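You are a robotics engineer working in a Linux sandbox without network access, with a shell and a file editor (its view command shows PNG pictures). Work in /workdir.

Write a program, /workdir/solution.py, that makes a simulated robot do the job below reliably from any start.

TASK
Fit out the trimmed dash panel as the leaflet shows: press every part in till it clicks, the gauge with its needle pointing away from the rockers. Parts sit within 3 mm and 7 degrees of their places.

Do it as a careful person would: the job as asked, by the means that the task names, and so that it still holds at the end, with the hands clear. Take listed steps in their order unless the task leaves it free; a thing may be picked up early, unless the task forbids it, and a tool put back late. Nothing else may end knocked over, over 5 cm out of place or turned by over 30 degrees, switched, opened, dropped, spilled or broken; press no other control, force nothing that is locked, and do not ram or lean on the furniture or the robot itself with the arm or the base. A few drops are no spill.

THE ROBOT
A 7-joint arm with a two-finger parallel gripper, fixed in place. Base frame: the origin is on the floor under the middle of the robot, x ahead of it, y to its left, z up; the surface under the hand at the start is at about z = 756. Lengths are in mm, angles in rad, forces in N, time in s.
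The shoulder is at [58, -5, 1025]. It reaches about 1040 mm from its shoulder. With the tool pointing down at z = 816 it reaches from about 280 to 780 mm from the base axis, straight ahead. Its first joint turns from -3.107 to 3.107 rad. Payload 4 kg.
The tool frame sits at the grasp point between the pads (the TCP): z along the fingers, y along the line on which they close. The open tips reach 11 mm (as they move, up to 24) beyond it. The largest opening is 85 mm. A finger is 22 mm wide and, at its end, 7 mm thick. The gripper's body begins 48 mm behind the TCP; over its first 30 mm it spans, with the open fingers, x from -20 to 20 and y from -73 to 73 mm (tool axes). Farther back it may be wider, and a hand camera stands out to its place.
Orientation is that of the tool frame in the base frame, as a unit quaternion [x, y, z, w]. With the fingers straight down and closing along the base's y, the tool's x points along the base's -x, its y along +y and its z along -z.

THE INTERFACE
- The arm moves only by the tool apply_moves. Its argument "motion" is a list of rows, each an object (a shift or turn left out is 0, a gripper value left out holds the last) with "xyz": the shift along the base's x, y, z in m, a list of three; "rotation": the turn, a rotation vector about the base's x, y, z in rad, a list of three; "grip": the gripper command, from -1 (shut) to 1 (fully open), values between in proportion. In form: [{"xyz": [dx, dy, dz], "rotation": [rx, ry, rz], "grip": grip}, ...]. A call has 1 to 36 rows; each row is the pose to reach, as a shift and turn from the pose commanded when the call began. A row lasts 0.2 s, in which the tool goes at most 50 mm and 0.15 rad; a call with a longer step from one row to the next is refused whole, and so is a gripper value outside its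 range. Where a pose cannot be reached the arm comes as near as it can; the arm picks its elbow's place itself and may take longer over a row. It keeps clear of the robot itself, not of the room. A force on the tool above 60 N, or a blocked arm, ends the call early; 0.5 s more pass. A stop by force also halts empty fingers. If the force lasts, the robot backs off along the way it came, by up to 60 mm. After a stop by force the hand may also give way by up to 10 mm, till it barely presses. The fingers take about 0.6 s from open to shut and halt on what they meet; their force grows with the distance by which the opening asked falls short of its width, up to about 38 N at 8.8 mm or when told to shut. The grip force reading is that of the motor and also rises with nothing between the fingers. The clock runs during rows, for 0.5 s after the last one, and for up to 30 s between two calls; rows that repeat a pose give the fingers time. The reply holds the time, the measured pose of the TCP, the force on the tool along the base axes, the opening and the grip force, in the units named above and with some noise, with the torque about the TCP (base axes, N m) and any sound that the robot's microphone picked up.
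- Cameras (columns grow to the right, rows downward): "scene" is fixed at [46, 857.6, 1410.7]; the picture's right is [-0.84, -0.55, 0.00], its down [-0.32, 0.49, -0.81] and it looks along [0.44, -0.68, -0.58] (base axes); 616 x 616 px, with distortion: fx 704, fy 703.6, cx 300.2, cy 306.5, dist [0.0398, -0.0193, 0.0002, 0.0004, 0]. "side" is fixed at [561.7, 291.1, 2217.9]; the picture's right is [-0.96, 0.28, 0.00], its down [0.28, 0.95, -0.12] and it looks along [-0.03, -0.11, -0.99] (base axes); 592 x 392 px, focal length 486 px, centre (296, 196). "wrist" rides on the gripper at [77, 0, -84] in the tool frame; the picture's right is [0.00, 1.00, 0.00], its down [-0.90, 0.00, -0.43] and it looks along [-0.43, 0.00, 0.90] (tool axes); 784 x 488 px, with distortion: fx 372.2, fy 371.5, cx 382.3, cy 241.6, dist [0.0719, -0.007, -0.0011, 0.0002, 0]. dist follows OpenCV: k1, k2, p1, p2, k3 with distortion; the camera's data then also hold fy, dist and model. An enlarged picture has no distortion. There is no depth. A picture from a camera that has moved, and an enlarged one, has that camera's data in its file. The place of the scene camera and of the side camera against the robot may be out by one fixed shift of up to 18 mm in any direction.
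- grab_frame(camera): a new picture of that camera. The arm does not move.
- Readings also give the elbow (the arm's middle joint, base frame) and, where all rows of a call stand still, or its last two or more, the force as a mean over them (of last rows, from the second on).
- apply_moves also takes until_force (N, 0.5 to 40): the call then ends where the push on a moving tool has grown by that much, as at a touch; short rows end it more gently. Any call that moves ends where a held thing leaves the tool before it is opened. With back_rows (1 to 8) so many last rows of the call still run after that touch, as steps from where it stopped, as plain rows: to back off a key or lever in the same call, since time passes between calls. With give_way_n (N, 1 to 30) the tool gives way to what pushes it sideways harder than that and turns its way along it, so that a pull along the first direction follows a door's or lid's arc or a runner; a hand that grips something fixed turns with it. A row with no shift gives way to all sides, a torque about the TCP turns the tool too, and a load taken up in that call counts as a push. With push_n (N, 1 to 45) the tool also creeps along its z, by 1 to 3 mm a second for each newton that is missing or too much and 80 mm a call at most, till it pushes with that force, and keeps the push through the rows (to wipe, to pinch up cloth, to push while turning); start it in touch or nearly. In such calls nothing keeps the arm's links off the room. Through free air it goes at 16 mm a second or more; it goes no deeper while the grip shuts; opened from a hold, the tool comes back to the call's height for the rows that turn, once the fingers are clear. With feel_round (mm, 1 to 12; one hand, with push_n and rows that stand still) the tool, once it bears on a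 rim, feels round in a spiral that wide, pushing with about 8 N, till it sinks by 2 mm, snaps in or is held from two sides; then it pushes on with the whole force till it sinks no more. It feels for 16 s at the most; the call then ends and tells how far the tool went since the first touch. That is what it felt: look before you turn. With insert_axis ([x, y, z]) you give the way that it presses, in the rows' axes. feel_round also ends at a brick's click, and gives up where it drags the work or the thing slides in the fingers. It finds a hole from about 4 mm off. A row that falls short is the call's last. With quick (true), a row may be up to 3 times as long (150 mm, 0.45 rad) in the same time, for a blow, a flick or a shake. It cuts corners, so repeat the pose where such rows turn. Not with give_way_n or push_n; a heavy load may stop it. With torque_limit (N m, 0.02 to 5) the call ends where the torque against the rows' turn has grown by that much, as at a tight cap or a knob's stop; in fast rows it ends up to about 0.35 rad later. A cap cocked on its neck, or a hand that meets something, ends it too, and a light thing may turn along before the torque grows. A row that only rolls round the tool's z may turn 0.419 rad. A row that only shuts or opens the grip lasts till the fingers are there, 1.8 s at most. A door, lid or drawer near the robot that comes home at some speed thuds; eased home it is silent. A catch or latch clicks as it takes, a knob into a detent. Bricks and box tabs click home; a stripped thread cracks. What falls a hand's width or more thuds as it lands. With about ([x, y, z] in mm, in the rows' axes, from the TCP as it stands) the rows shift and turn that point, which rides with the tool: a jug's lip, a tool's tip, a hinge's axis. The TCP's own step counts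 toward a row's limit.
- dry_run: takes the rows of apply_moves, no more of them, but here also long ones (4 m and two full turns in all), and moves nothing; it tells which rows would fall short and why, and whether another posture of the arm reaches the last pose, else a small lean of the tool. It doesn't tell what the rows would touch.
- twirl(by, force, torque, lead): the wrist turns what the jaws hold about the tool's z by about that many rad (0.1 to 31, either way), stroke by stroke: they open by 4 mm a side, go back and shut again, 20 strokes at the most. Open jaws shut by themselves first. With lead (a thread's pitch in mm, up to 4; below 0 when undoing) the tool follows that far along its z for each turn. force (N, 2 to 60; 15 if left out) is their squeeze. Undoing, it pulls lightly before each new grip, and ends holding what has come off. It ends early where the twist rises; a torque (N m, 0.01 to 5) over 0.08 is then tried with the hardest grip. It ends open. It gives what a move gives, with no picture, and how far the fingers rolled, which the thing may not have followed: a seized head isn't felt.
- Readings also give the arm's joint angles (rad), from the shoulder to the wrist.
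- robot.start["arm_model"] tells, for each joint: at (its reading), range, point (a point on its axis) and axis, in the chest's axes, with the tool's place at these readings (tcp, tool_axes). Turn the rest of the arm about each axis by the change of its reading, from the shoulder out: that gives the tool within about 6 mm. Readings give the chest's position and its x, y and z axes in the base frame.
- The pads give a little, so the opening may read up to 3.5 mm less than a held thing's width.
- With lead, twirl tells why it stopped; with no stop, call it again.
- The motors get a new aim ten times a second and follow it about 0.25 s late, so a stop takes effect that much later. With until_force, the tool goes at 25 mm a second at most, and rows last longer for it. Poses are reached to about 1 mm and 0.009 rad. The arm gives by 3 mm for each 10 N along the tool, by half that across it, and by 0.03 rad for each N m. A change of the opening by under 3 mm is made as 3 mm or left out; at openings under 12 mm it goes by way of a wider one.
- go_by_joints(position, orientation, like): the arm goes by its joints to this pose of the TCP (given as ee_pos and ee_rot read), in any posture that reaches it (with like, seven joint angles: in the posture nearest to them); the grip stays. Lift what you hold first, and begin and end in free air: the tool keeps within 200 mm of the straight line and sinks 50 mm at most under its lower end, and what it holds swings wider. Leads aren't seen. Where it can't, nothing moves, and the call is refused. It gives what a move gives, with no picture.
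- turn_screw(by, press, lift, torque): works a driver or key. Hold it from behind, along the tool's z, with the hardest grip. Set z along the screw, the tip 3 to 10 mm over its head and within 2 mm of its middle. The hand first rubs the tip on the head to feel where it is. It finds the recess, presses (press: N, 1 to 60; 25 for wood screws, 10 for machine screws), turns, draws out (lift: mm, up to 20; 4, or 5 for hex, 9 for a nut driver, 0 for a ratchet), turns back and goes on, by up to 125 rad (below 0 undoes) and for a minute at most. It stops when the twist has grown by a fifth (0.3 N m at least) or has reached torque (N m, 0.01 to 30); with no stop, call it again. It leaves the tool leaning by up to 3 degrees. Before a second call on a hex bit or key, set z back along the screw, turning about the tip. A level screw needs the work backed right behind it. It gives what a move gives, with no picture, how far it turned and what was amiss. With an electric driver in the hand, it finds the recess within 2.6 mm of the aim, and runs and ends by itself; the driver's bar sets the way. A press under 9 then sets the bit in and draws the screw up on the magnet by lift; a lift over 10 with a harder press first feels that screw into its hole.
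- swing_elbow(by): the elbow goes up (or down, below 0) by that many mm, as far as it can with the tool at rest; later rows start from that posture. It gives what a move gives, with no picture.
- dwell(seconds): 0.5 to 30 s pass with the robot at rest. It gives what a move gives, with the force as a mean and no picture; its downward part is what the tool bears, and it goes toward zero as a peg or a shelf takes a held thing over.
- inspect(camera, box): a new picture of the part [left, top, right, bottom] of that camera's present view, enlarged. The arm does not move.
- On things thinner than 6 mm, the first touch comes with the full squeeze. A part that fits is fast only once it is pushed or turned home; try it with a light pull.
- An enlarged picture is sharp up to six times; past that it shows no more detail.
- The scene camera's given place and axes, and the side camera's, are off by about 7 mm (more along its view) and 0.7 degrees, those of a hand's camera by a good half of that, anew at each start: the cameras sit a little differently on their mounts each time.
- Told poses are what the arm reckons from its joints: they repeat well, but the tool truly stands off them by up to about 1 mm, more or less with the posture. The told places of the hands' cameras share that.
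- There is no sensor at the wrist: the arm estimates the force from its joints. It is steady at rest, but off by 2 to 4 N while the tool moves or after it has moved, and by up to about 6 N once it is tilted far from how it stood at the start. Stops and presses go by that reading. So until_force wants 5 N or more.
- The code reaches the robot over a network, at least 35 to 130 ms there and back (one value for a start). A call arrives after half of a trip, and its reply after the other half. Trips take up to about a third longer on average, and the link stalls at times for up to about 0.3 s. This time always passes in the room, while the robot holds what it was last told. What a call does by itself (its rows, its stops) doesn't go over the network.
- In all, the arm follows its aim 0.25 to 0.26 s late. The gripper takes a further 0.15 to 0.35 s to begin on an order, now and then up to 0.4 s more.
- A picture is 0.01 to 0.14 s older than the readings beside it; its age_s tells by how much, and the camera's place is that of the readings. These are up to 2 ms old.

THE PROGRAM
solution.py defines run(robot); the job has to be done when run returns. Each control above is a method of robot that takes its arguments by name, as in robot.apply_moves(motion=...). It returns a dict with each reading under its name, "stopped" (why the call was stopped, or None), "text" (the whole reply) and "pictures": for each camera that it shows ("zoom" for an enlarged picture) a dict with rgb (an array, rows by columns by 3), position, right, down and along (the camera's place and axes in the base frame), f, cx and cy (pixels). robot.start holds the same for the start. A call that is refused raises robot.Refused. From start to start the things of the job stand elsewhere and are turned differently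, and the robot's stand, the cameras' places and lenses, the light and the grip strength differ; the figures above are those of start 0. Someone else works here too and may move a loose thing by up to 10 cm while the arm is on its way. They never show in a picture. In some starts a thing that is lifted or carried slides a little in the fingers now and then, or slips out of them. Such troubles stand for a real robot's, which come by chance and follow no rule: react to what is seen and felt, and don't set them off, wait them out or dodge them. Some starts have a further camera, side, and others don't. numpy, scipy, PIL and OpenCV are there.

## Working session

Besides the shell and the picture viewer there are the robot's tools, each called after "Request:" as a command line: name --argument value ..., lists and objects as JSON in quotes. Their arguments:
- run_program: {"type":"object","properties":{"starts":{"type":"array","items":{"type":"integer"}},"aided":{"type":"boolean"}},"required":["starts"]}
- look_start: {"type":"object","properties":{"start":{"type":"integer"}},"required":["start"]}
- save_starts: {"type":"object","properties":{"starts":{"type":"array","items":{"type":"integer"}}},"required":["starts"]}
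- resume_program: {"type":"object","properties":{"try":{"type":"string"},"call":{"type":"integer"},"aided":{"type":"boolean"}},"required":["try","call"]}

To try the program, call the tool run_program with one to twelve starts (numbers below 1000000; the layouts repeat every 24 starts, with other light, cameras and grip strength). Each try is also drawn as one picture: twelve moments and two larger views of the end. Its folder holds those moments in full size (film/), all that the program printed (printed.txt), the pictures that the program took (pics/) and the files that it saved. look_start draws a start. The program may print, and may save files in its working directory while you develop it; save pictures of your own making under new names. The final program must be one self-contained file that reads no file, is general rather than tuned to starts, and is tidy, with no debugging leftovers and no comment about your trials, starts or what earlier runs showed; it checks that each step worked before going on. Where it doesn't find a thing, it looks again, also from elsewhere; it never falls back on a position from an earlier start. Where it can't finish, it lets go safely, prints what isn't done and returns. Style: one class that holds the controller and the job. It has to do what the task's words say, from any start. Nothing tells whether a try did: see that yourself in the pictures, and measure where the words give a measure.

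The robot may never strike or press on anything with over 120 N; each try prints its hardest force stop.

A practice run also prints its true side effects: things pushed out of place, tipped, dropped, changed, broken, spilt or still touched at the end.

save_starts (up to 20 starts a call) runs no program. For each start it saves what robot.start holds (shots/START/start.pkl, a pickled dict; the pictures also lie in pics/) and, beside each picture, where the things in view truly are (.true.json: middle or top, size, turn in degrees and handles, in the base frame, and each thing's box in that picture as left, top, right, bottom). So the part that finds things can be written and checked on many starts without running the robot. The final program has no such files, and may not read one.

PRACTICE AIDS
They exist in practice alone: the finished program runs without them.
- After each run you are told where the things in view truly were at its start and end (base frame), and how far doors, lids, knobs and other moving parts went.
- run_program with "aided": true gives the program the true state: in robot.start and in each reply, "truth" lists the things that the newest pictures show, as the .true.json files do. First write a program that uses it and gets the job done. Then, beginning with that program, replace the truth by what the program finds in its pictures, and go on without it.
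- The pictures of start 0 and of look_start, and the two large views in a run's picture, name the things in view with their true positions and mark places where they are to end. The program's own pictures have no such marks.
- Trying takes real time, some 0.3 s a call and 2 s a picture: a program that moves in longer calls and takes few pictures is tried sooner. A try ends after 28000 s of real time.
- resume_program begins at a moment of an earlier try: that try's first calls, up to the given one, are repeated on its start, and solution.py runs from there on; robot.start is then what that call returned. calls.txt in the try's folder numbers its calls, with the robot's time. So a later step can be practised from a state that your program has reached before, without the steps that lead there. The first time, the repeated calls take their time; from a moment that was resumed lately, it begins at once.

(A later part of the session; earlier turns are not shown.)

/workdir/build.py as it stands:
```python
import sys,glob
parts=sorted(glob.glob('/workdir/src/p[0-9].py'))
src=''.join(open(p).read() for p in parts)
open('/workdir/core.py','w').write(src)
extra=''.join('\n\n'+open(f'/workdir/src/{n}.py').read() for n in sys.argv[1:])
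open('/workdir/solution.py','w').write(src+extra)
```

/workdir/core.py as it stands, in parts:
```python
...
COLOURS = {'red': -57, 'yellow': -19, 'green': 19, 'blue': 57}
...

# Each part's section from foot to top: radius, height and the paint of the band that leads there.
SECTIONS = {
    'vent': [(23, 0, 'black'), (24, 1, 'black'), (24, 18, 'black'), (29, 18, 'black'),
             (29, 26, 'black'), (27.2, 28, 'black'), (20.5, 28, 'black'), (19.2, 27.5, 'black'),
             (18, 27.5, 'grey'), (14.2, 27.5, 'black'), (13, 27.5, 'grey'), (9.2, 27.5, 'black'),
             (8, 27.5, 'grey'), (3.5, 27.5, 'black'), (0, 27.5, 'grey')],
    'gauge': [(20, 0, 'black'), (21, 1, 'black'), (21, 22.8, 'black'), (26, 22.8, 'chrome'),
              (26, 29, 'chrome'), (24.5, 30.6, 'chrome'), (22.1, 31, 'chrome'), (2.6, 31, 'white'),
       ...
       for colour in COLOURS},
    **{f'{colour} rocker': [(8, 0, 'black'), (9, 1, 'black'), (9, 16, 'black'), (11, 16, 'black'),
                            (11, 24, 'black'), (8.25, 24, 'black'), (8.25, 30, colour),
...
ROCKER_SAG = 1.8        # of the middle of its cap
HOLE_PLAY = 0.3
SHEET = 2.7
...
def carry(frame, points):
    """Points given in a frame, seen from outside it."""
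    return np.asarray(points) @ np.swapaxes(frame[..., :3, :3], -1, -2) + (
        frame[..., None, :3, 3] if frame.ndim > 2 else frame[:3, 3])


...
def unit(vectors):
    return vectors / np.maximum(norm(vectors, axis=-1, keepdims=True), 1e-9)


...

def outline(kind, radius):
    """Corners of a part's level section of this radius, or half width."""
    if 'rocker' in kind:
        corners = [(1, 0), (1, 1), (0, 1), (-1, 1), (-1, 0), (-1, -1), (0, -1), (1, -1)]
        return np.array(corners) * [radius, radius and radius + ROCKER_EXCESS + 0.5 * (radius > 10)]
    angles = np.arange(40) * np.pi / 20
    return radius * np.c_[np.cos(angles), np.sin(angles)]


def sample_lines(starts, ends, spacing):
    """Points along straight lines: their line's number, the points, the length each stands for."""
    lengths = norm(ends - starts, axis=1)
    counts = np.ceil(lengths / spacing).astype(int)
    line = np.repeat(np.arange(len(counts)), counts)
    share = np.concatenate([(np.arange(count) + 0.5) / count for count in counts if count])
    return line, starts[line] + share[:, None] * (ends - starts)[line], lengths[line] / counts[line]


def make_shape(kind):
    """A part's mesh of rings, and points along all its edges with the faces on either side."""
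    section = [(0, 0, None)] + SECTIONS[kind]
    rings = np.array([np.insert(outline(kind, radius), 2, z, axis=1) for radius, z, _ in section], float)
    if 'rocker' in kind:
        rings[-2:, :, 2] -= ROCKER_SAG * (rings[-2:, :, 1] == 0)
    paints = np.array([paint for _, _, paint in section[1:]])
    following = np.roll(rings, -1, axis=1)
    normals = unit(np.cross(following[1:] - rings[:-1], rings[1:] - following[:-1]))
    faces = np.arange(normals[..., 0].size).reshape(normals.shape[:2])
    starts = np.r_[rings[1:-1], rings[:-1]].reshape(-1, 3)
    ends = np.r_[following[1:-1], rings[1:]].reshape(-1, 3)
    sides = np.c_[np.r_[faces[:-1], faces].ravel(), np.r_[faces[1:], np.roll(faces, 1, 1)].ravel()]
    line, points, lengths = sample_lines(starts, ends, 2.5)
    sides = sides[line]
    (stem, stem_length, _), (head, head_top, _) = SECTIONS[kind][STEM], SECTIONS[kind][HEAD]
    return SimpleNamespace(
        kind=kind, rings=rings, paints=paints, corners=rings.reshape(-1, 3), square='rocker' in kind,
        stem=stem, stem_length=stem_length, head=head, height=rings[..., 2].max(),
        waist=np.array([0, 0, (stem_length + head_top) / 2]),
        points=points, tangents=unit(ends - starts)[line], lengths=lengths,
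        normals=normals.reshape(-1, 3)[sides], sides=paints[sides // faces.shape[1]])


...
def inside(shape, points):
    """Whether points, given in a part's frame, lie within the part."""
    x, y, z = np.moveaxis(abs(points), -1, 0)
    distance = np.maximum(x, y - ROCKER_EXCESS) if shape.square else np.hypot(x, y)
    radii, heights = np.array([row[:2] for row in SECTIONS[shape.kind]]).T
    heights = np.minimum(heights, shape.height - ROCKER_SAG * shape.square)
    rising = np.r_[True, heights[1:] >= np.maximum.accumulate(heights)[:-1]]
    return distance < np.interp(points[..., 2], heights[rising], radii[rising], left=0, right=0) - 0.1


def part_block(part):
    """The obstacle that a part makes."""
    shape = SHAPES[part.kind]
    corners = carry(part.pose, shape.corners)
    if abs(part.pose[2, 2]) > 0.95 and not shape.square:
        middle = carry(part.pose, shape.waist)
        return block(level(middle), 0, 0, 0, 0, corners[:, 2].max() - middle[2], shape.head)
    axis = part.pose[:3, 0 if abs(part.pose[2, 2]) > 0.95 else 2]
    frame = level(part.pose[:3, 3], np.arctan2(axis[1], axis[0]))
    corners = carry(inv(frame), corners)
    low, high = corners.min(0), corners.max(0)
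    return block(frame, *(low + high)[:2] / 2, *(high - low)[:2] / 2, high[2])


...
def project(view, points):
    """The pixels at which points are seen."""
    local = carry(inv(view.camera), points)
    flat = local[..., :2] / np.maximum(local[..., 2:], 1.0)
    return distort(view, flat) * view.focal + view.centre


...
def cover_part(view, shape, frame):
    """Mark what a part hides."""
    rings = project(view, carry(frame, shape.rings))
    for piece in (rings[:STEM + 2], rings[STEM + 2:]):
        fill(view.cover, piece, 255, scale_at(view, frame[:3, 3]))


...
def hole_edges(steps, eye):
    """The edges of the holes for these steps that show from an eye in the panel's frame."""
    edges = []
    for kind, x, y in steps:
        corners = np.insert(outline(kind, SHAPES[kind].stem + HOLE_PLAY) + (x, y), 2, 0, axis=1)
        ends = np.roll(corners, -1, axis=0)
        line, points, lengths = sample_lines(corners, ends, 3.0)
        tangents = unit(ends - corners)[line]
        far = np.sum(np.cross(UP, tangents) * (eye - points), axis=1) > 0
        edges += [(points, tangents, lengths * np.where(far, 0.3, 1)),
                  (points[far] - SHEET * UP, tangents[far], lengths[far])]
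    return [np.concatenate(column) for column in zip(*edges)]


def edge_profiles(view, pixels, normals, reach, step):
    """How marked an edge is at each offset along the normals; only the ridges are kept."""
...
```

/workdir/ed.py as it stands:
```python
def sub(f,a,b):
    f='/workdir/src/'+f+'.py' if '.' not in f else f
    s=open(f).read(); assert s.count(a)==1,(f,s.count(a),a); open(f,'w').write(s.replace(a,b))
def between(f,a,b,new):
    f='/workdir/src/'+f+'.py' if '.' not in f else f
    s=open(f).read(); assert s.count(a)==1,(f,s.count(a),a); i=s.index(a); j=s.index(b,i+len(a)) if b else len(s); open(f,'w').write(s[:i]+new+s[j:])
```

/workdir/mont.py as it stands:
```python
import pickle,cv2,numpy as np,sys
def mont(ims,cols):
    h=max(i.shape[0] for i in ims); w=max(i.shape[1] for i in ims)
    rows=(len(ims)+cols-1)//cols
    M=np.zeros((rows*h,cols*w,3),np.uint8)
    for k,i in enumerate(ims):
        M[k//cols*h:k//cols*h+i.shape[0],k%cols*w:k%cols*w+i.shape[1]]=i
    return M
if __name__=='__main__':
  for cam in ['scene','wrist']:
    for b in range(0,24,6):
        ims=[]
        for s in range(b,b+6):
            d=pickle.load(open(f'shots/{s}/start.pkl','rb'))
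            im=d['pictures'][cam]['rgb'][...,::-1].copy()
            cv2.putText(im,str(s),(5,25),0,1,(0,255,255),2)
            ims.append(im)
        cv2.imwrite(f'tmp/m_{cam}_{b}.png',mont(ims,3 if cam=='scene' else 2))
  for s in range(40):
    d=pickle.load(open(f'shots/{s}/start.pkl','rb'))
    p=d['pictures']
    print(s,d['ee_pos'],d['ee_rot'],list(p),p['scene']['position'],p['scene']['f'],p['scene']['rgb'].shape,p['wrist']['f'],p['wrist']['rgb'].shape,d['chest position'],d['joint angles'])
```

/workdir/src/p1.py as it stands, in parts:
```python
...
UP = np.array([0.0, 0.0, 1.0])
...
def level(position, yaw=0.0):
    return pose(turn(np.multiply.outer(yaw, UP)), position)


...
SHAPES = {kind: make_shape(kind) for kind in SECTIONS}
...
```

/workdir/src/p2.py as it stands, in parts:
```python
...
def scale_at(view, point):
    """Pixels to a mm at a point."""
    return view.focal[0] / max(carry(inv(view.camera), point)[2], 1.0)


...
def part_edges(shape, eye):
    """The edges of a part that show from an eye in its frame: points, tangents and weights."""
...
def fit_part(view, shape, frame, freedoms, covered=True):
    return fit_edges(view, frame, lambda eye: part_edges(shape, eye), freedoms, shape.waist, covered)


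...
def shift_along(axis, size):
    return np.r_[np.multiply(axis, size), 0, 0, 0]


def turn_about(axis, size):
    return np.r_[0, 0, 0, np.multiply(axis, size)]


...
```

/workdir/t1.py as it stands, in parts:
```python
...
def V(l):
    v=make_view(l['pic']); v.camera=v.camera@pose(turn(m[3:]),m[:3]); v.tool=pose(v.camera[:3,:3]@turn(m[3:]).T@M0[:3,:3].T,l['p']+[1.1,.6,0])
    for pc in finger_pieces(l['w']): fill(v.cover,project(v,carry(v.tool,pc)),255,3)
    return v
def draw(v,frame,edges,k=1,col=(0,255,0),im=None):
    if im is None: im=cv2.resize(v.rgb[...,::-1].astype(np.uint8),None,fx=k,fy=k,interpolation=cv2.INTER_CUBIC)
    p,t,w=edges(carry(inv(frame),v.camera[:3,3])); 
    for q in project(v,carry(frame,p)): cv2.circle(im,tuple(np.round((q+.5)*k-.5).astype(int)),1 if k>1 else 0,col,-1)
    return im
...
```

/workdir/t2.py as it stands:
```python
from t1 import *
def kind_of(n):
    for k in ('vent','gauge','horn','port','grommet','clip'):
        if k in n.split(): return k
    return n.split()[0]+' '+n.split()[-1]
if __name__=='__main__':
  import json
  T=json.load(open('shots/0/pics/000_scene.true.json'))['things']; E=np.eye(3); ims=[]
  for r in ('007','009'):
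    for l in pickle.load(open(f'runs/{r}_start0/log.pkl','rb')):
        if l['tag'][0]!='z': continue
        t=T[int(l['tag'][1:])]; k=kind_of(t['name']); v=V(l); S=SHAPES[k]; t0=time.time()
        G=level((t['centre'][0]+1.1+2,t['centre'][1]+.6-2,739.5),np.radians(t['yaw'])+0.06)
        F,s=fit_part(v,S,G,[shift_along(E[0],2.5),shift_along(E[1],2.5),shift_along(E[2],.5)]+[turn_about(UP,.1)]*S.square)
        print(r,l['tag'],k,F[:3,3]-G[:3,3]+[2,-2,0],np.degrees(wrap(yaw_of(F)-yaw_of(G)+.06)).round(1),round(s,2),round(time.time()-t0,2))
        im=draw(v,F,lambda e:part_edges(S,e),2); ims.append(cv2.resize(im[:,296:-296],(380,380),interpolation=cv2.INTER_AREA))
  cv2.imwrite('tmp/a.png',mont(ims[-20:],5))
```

View /workdir/tmp/a.png

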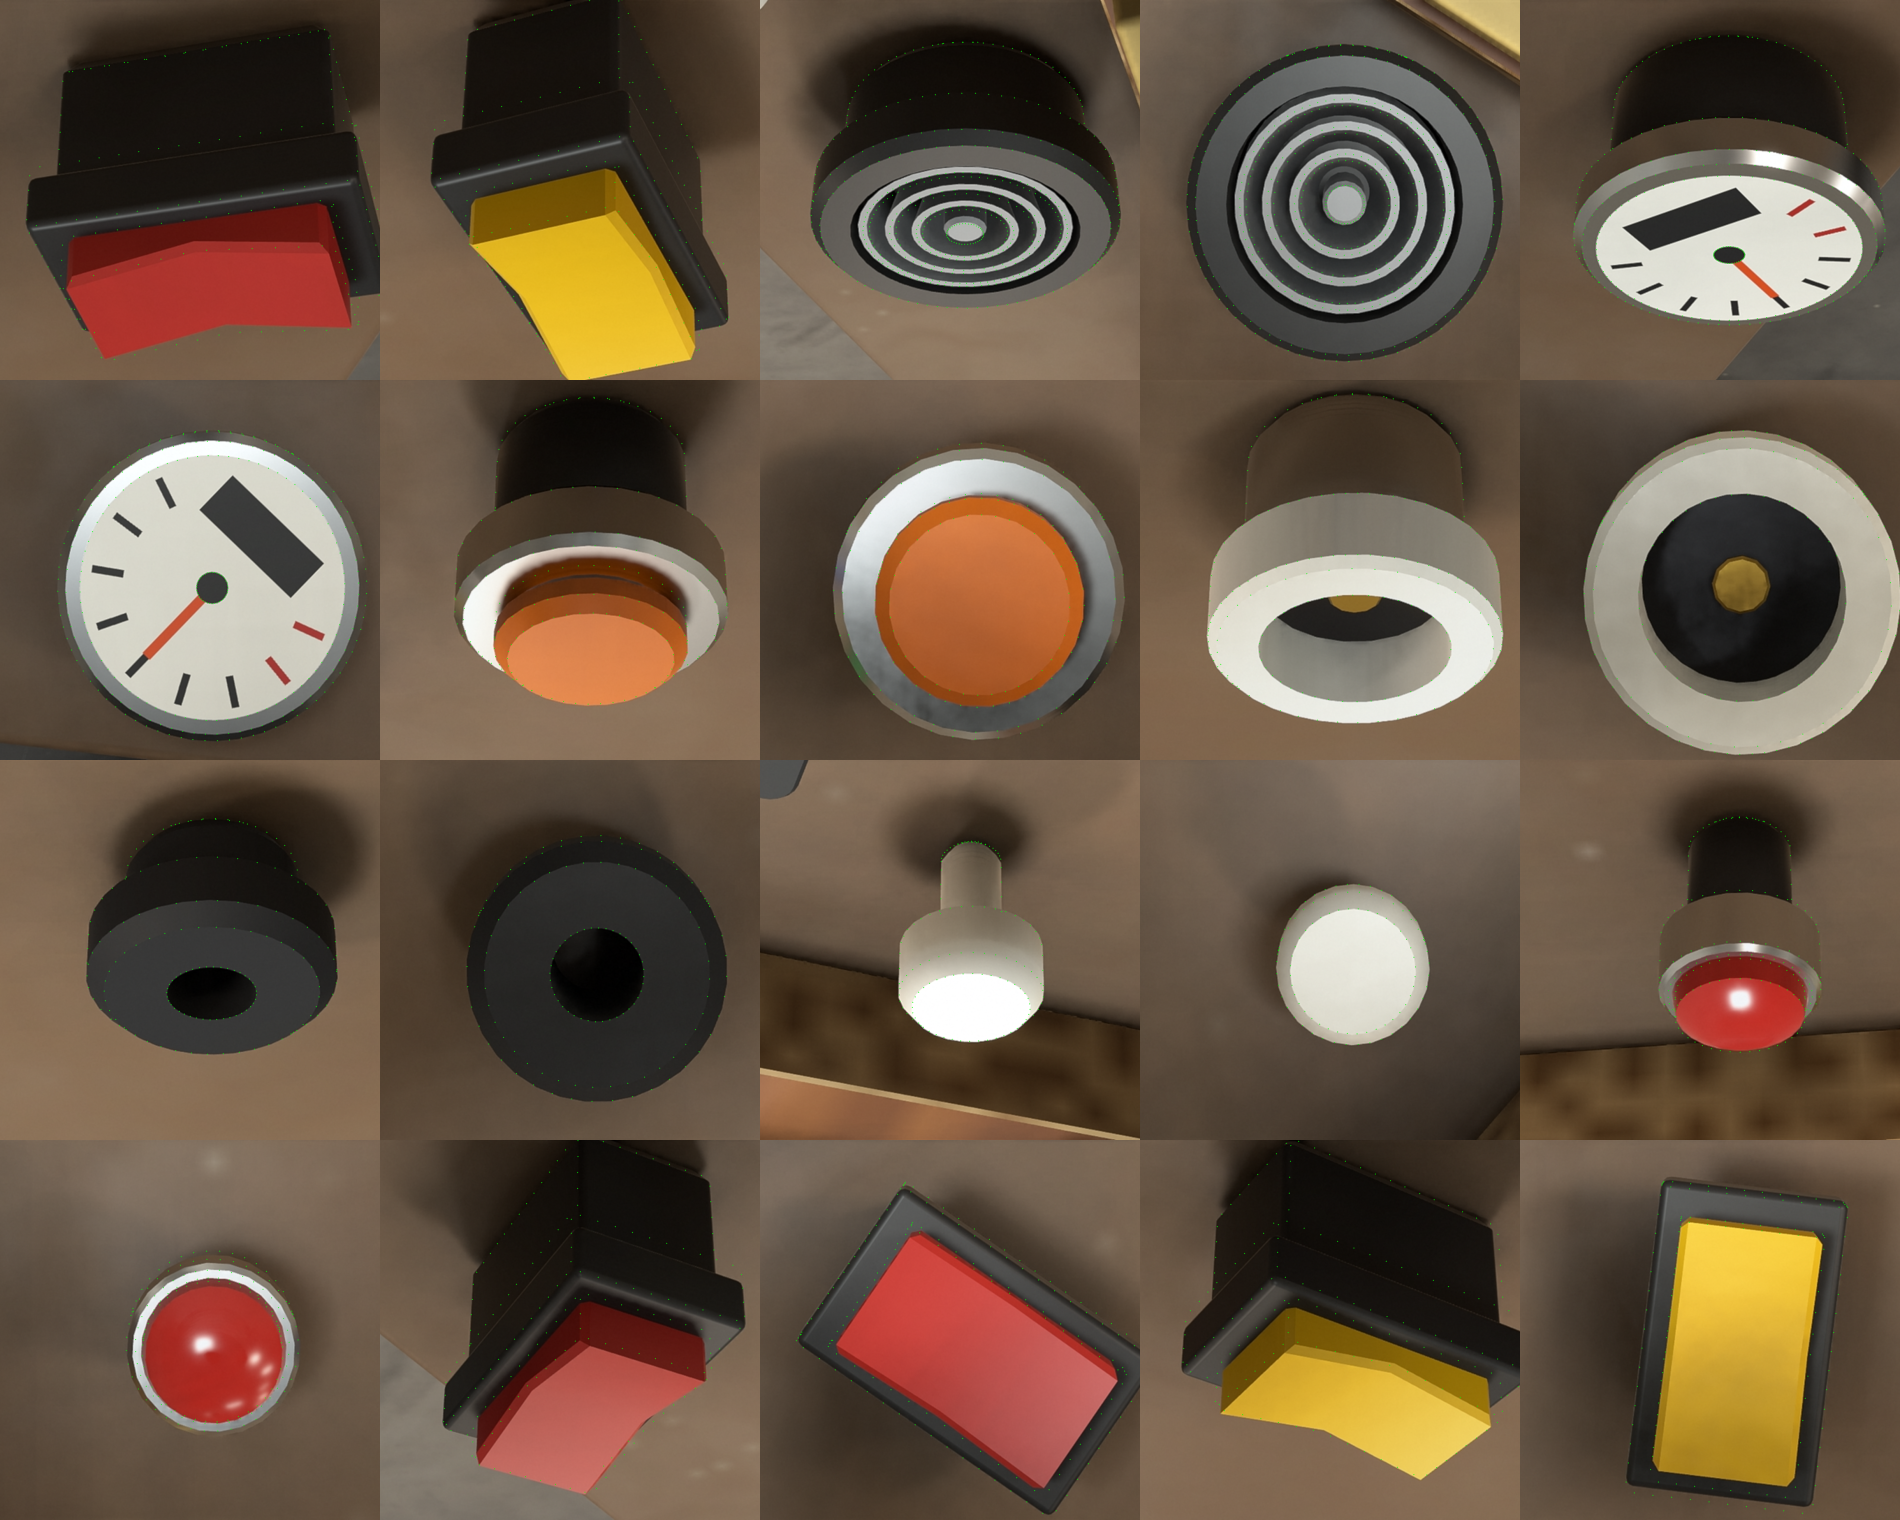

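```bash
cd /workdir && cat > t3.py <<'E'
from t2 import *
import json
T=json.load(open('shots/0/pics/000_scene.true.json'))['things']; E=np.eye(3); ims=[]
for r,tag,n in (('009','z12',1),('009','z14',1),('009','z14',0),('007','z12',0),('009','z0',0),('009','z0',1)):
    l=[l for l in pickle.load(open(f'runs/{r}_start0/log.pkl','rb')) if l['tag']==tag][n]
    t=T[int(tag[1:])]; k=kind_of(t['name']); v=V(l); S=SHAPES[k]
    G=level((t['centre'][0]+.3,t['centre'][1]+.3,739.5),np.radians(t['yaw']))
    F,s=fit_part(v,S,G,[shift_along(E[0],2.5),shift_along(E[1],2.5),shift_along(E[2],.5)]+[turn_about(UP,.1)]*S.square)
    v.rgb=255*(v.rgb/255)**.6
    im=draw(v,F,lambda e:part_edges(S,e),2); ims.append(cv2.resize(im[:,246:-246],None,fx=.6,fy=.6,interpolation=cv2.INTER_AREA)); print(scale_at(v,F[:3,3]+[0,0,25])*1.2)
cv2.imwrite('tmp/a.png',mont(ims,3))
E
sed -i 's/1 if k>1 else 0,col/2 if k>1 else 0,col/' t1.py; python t3.py
```

```text
13.337054391178512
13.267911910778118
12.877146384422595
13.962340931290921
8.130455497100243
8.35704834840516
```

View /workdir/tmp/a.png

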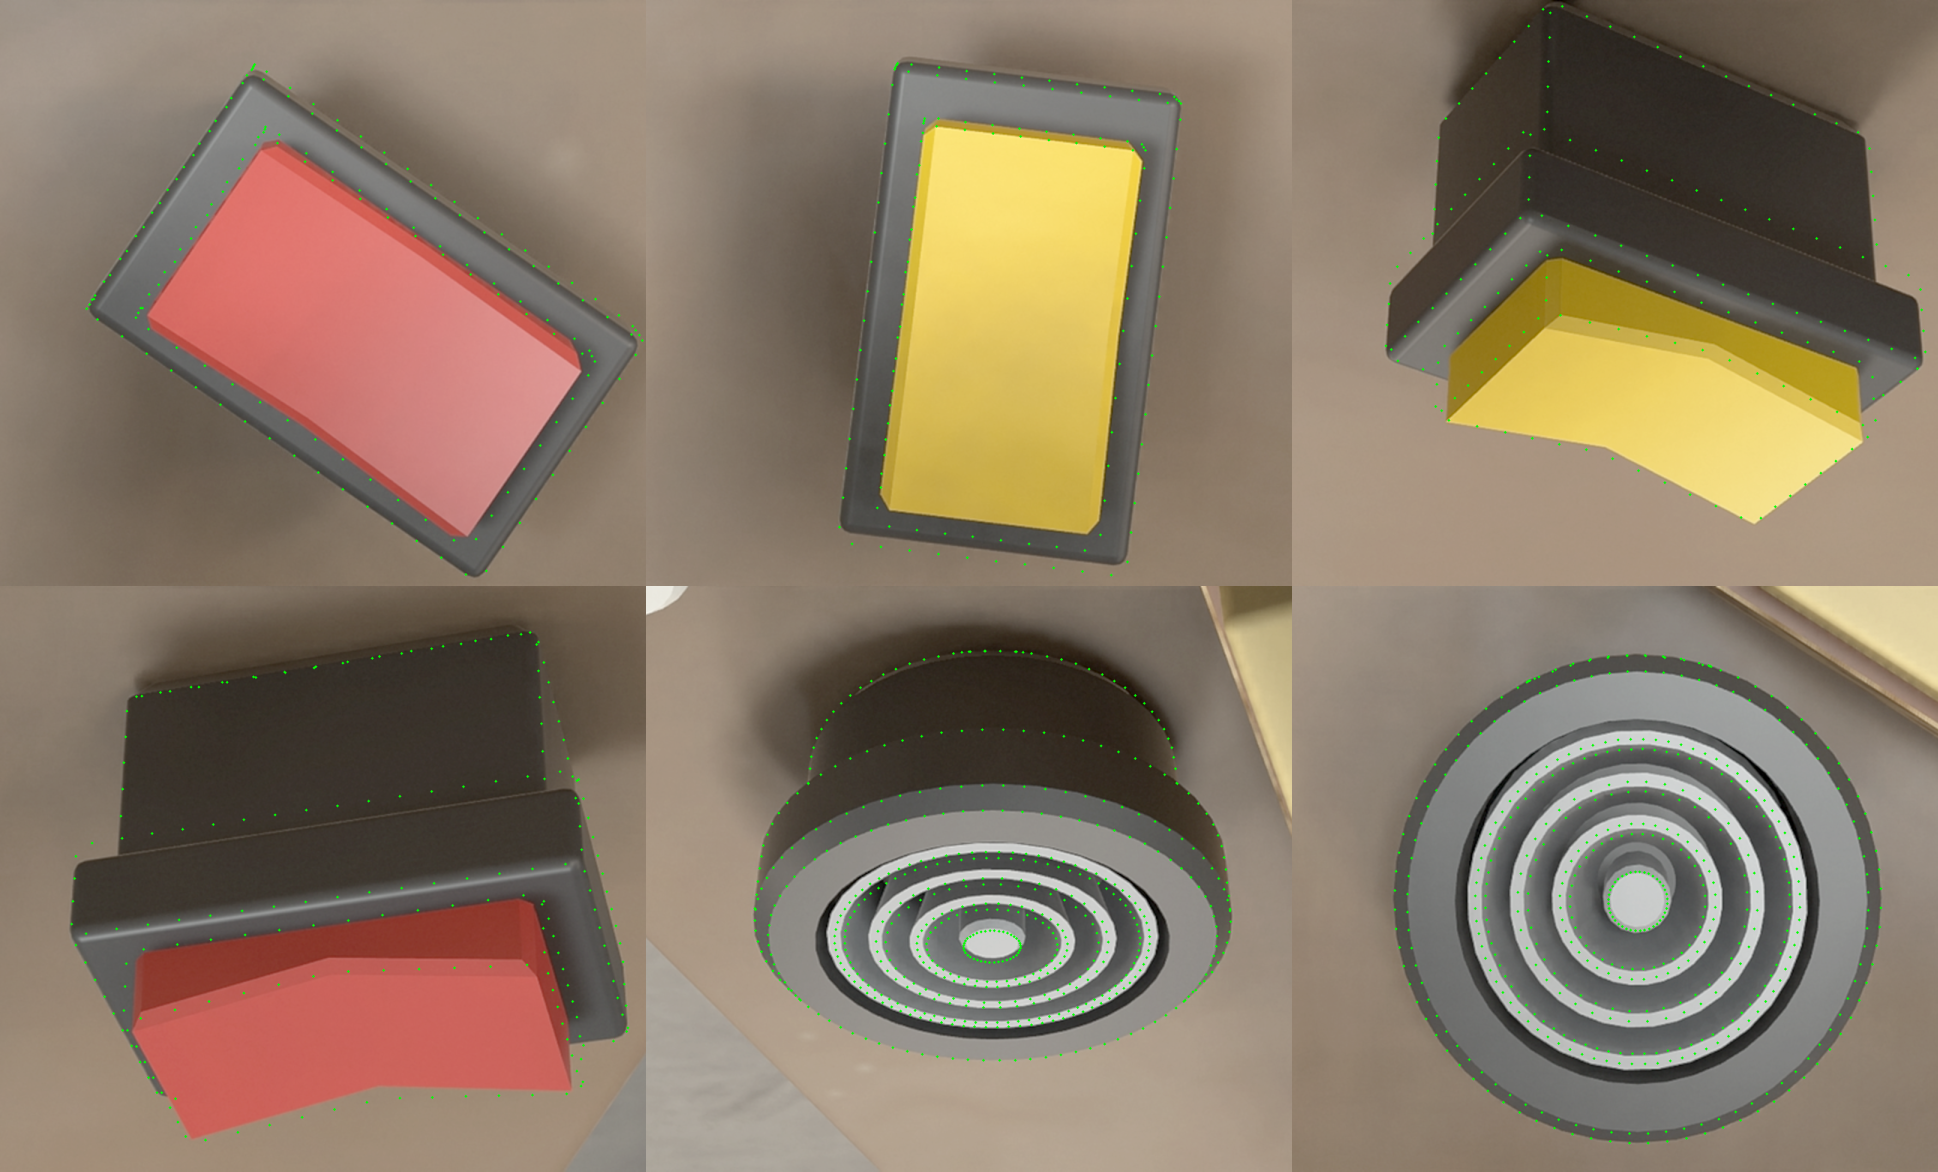

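```bash
cd /workdir && python - <<'E'
from ed import *
between('p1',"    **{f'{colour} rocker': [(8, 0","HOLE_PLAY","""    **{f'{colour} rocker': [((8, 14.5), 0, 'black'), ((9, 15.5), 1, 'black'), ((9, 15.5), 18, 'black'),
                            ((11, 18), 18, 'black'), ((11, 18), 23.3, 'black'), ((10.3, 17.3), 24, 'black'),
                            ((8, 14), 24, 'black'), ((8, 14), 29, colour), ((7, 14), 30, colour),
                            (0, 30, colour)]
       for colour in COLOURS}}
STEM, HEAD = 3, 5       # the rings of a shape at which the stem and the head's wall end
ROCKER_SAG = 2.0        # of the middle of its cap
""")
between('p1',"    'vent': [(23, 0","    'gauge'","""    'vent': [(23, 0, 'black'), (24, 1, 'black'), (24, 18, 'black'), (29, 18, 'black'),
             (29, 26, 'black'), (27.3, 28, 'black'), (21.5, 28, 'black'), (20.1, 27.5, 'black'),
             (18.5, 27.5, 'grey'), (15.1, 27.5, 'black'), (13.5, 27.5, 'grey'), (10.1, 27.5, 'black'),
             (8.5, 27.5, 'grey'), (3.3, 27.5, 'black'), (0, 27.5, 'grey')],
""")
sub('p1',"# Each part's section from foot to top: radius, height and the paint of the band that leads there.","# Each part's section from foot to top: radius (or half sizes), height, and the paint up to there.")
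between('p1',"def outline(kind, radius):","def sample_lines",'''def outline(halves, square):
    """Corners of a level section with these half sizes."""
    if square:
        return np.array([(1, 0), (1, 1), (0, 1), (-1, 1), (-1, 0), (-1, -1), (0, -1), (1, -1)]) * halves
    angles = np.arange(40) * np.pi / 20
    return np.c_[np.cos(angles), np.sin(angles)] * halves


''')
between('p1',"    section = [(0, 0, None)] + SECTIONS[kind]","    following =","""    section, square = [(0, 0, None)] + SECTIONS[kind], 'rocker' in kind
    halves = np.array([np.broadcast_to(row[0], 2) for row in section], float)
    heights = np.array([row[1] for row in section], float)
    paints = np.array([row[2] for row in section[1:]])
    rings = np.array([np.insert(outline(half, square), 2, z, axis=1) for half, z in zip(halves, heights)])
    if square:
        rings[-3:, :, 2] -= ROCKER_SAG * (rings[-3:, :, 1] == 0)
""")
between('p1',"    (stem, stem_length, _), (head","        points=points","""    return SimpleNamespace(
        kind=kind, square=square, halves=halves, heights=heights, paints=paints, rings=rings,
        corners=rings.reshape(-1, 3), stem_length=heights[STEM], height=heights.max(),
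        waist=np.array([0, 0, (heights[STEM] + heights[HEAD]) / 2]),
""")
between('p1',"    x, y, z = np.moveaxis(abs(points), -1, 0)","def part_block",'''    x, y, z = np.moveaxis(points, -1, 0)
    heights = np.minimum(shape.heights, shape.heights[-1] - ROCKER_SAG * shape.square)
    half_x, half_y = (np.interp(z, heights, half, left=0, right=0) - 0.1 for half in shape.halves.T)
    return (abs(x) < half_x) & (abs(y) < half_y) if shape.square else np.hypot(x, y) < half_x


''')
sub('p1',"corners[:, 2].max() - middle[2], shape.head)","corners[:, 2].max() - middle[2], shape.halves[HEAD, 0])")
sub('p2',"(rings[:STEM + 2], rings[STEM + 2:])","(rings[:STEM + 1], rings[STEM + 1:])")
sub('p2',"corners = np.insert(outline(kind, SHAPES[kind].stem + HOLE_PLAY) + (x, y), 2, 0, axis=1)","shape = SHAPES[kind]\n        corners = np.insert(outline(shape.halves[STEM] + HOLE_PLAY, shape.square) + (x, y), 2, 0, axis=1)")
E
python build.py; cat > refine.py <<'E'
from t2 import *
import core,json,copy
def share(v,S,F):
    p,t,w=part_edges(S,carry(inv(F),v.camera[:3,3])); p,t=carry(F,p),t@F[:3,:3].T
    px=project(v,p); n=unit(project(v,p+.1*t)-px)[:,::-1]*[-1,1]; tol=max(.8,.22*scale_at(v,p.mean(0)))
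    o,r=edge_profiles(v,px,n,4*tol,.3*tol)
    return w@(r*np.exp(-.5*(o/tol)**2)).max(1)/w.sum()
def refine(kind,obs,rows,iters=2):
    sec=[[list(r[0]) if isinstance(r[0],tuple) else r[0],r[1],r[2]] for r in SECTIONS[kind]]
    def mk():
        core.SECTIONS[kind]=[tuple(r) for r in sec]; return make_shape(kind)
    for it in range(iters+1):
        S=mk(); obs=[(v,fit_part(v,S,F,fr,False)[0],fr) for v,F,fr in obs]; print(kind,it,np.round([share(v,S,F) for v,F,_ in obs][:12],2))
        if it==iters: break
        for i in rows:
            for j in ([0,1,2] if isinstance(sec[i][0],list) else [0,2]):
                def setp(d):
                    if j==2: sec[i][1]=round(sec[i][1]+d,2)
                    elif isinstance(sec[i][0],list): sec[i][0][j]=round(sec[i][0][j]+d,2)
                    else: sec[i][0]=round(sec[i][0]+d,2)
                sc=[]; ds=np.array([-.6,-.3,-.15,0,.15,.3,.6])
                for d in ds:
                    setp(d); S=mk(); sc.append(np.mean([share(v,S,F) for v,F,_ in obs])-abs(d)*.01); setp(-d)
                setp(float(ds[np.argmax(sc)]))
    print([(r[0],float(r[1])) for r in sec]); return obs
if __name__=='__main__':
  T=json.load(open('shots/0/pics/000_scene.true.json'))['things']; E=np.eye(3); O={}
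  for r in ('007','009'):
    for l in pickle.load(open(f'runs/{r}_start0/log.pkl','rb')):
        if l['tag'][0]!='z': continue
        t=T[int(l['tag'][1:])]; k=kind_of(t['name']).replace('yellow','red'); v=V(l)
        G=level((t['centre'][0]+.3,t['centre'][1]+.3,739.5),np.radians(t['yaw']))
        O.setdefault(k,[]).append((v,G,[shift_along(E[0],2.5),shift_along(E[1],2.5),shift_along(E[2],.7)]+[turn_about(UP,.1)]*('rocker' in k)))
  for k,o in O.items(): refine(k,o,range(3,len(SECTIONS[k])-1))
E
python refine.py
```

```text
vent 0 [0.81 0.8  0.91]
vent 1 [0.89 0.88 0.96]
vent 2 [0.89 0.88 0.97]
[(23, 0.0), (24, 1.0), (24, 18.0), (np.float64(29.0), 18.15), (np.float64(29.15), 26.3), (np.float64(27.15), 28.3), (np.float64(21.5), 28.45), (np.float64(20.1), 27.5), (np.float64(18.5), 27.5), (np.float64(15.1), 27.35), (np.float64(13.5), 27.5), (np.float64(10.1), 27.5), (np.float64(8.5), 27.5), (np.float64(3.3), 27.5), (0, 27.5)]
gauge 0 [0.83 0.82 0.8 ]
gauge 1 [0.84 0.83 0.8 ]
gauge 2 [0.84 0.84 0.8 ]
[(20, 0.0), (21, 1.0), (21, 22.8), (np.float64(26.0), 22.95), (np.float64(26.0), 29.0), (np.float64(24.5), 30.6), (np.float64(22.1), 31.0), (np.float64(2.6), 31.0), (0, 31.0)]
red lens 0 [0.65 0.65 0.68]
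red lens 1 [0.77 0.76 0.77]
red lens 2 [0.83 0.82 0.83]
[(5, 0.0), (6, 1.0), (6, 14.0), (np.float64(8.85), 14.3), (np.float64(9.0), 21.6), (np.float64(7.4), 22.0), (np.float64(7.5), 22.0), (np.float64(7.2), 24.6), (np.float64(4.5), 26.0), (0, 26.5)]
red rocker 0 [0.76 0.73 0.7  0.81 0.71 0.78]
red rocker 1 [0.78 0.79 0.76 0.82 0.73 0.86]
red rocker 2 [0.79 0.79 0.76 0.81 0.76 0.88]
[([8, 14.5], 0.0), ([9, 15.5], 1.0), ([9, 15.5], 18.0), ([np.float64(11.15), np.float64(18.15)], 17.85), ([np.float64(10.85), np.float64(18.0)], 23.3), ([np.float64(10.9), np.float64(17.3)], 24.0), ([np.float64(7.85), np.float64(14.0)], 24.0), ([np.float64(8.0), np.float64(14.0)], 29.6), ([np.float64(7.0), np.float64(14.15)], 30.0), (0, 30.0)]
horn 0 [0.82 0.87]
horn 1 [0.84 0.87]
horn 2 [0.85 0.88]
[(10, 0.0), (11, 1.0), (11, 17.0), (np.float64(15.0), 17.0), (np.float64(15.0), 23.0), (np.float64(14.0), 24.15), (np.float64(10.5), 24.9), (np.float64(10.5), 27.55), (np.float64(9.0), 29.15), (0, 29.0)]
port 0 [0.87 0.9 ]
port 1 [0.89 0.97]
port 2 [0.89 0.97]
[(11.5, 0.0), (12.5, 1.0), (12.5, 18.0), (np.float64(16.0), 18.0), (np.float64(16.0), 26.0), (np.float64(15.0), 26.4), (np.float64(10.4), 27.0), (0, 27.0)]
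grommet 0 [0.85 0.86]
grommet 1 [0.85 0.86]
grommet 2 [0.85 0.86]
[(9, 0.0), (10, 1.0), (10, 10.0), (np.float64(14.0), 10.0), (np.float64(14.0), 16.0), (np.float64(12.0), 18.0), (np.float64(5.0), 18.0), (0, 18.0)]
clip 0 [0.78 0.9 ]
clip 1 [0.78 0.9 ]
clip 2 [0.78 0.9 ]
[(2.5, 0.0), (3.5, 1.0), (3.5, 14.0), (np.float64(8.0), 14.0), (np.float64(8.0), 20.3), (np.float64(6.5), 22.0), (0, 22.0)]
```

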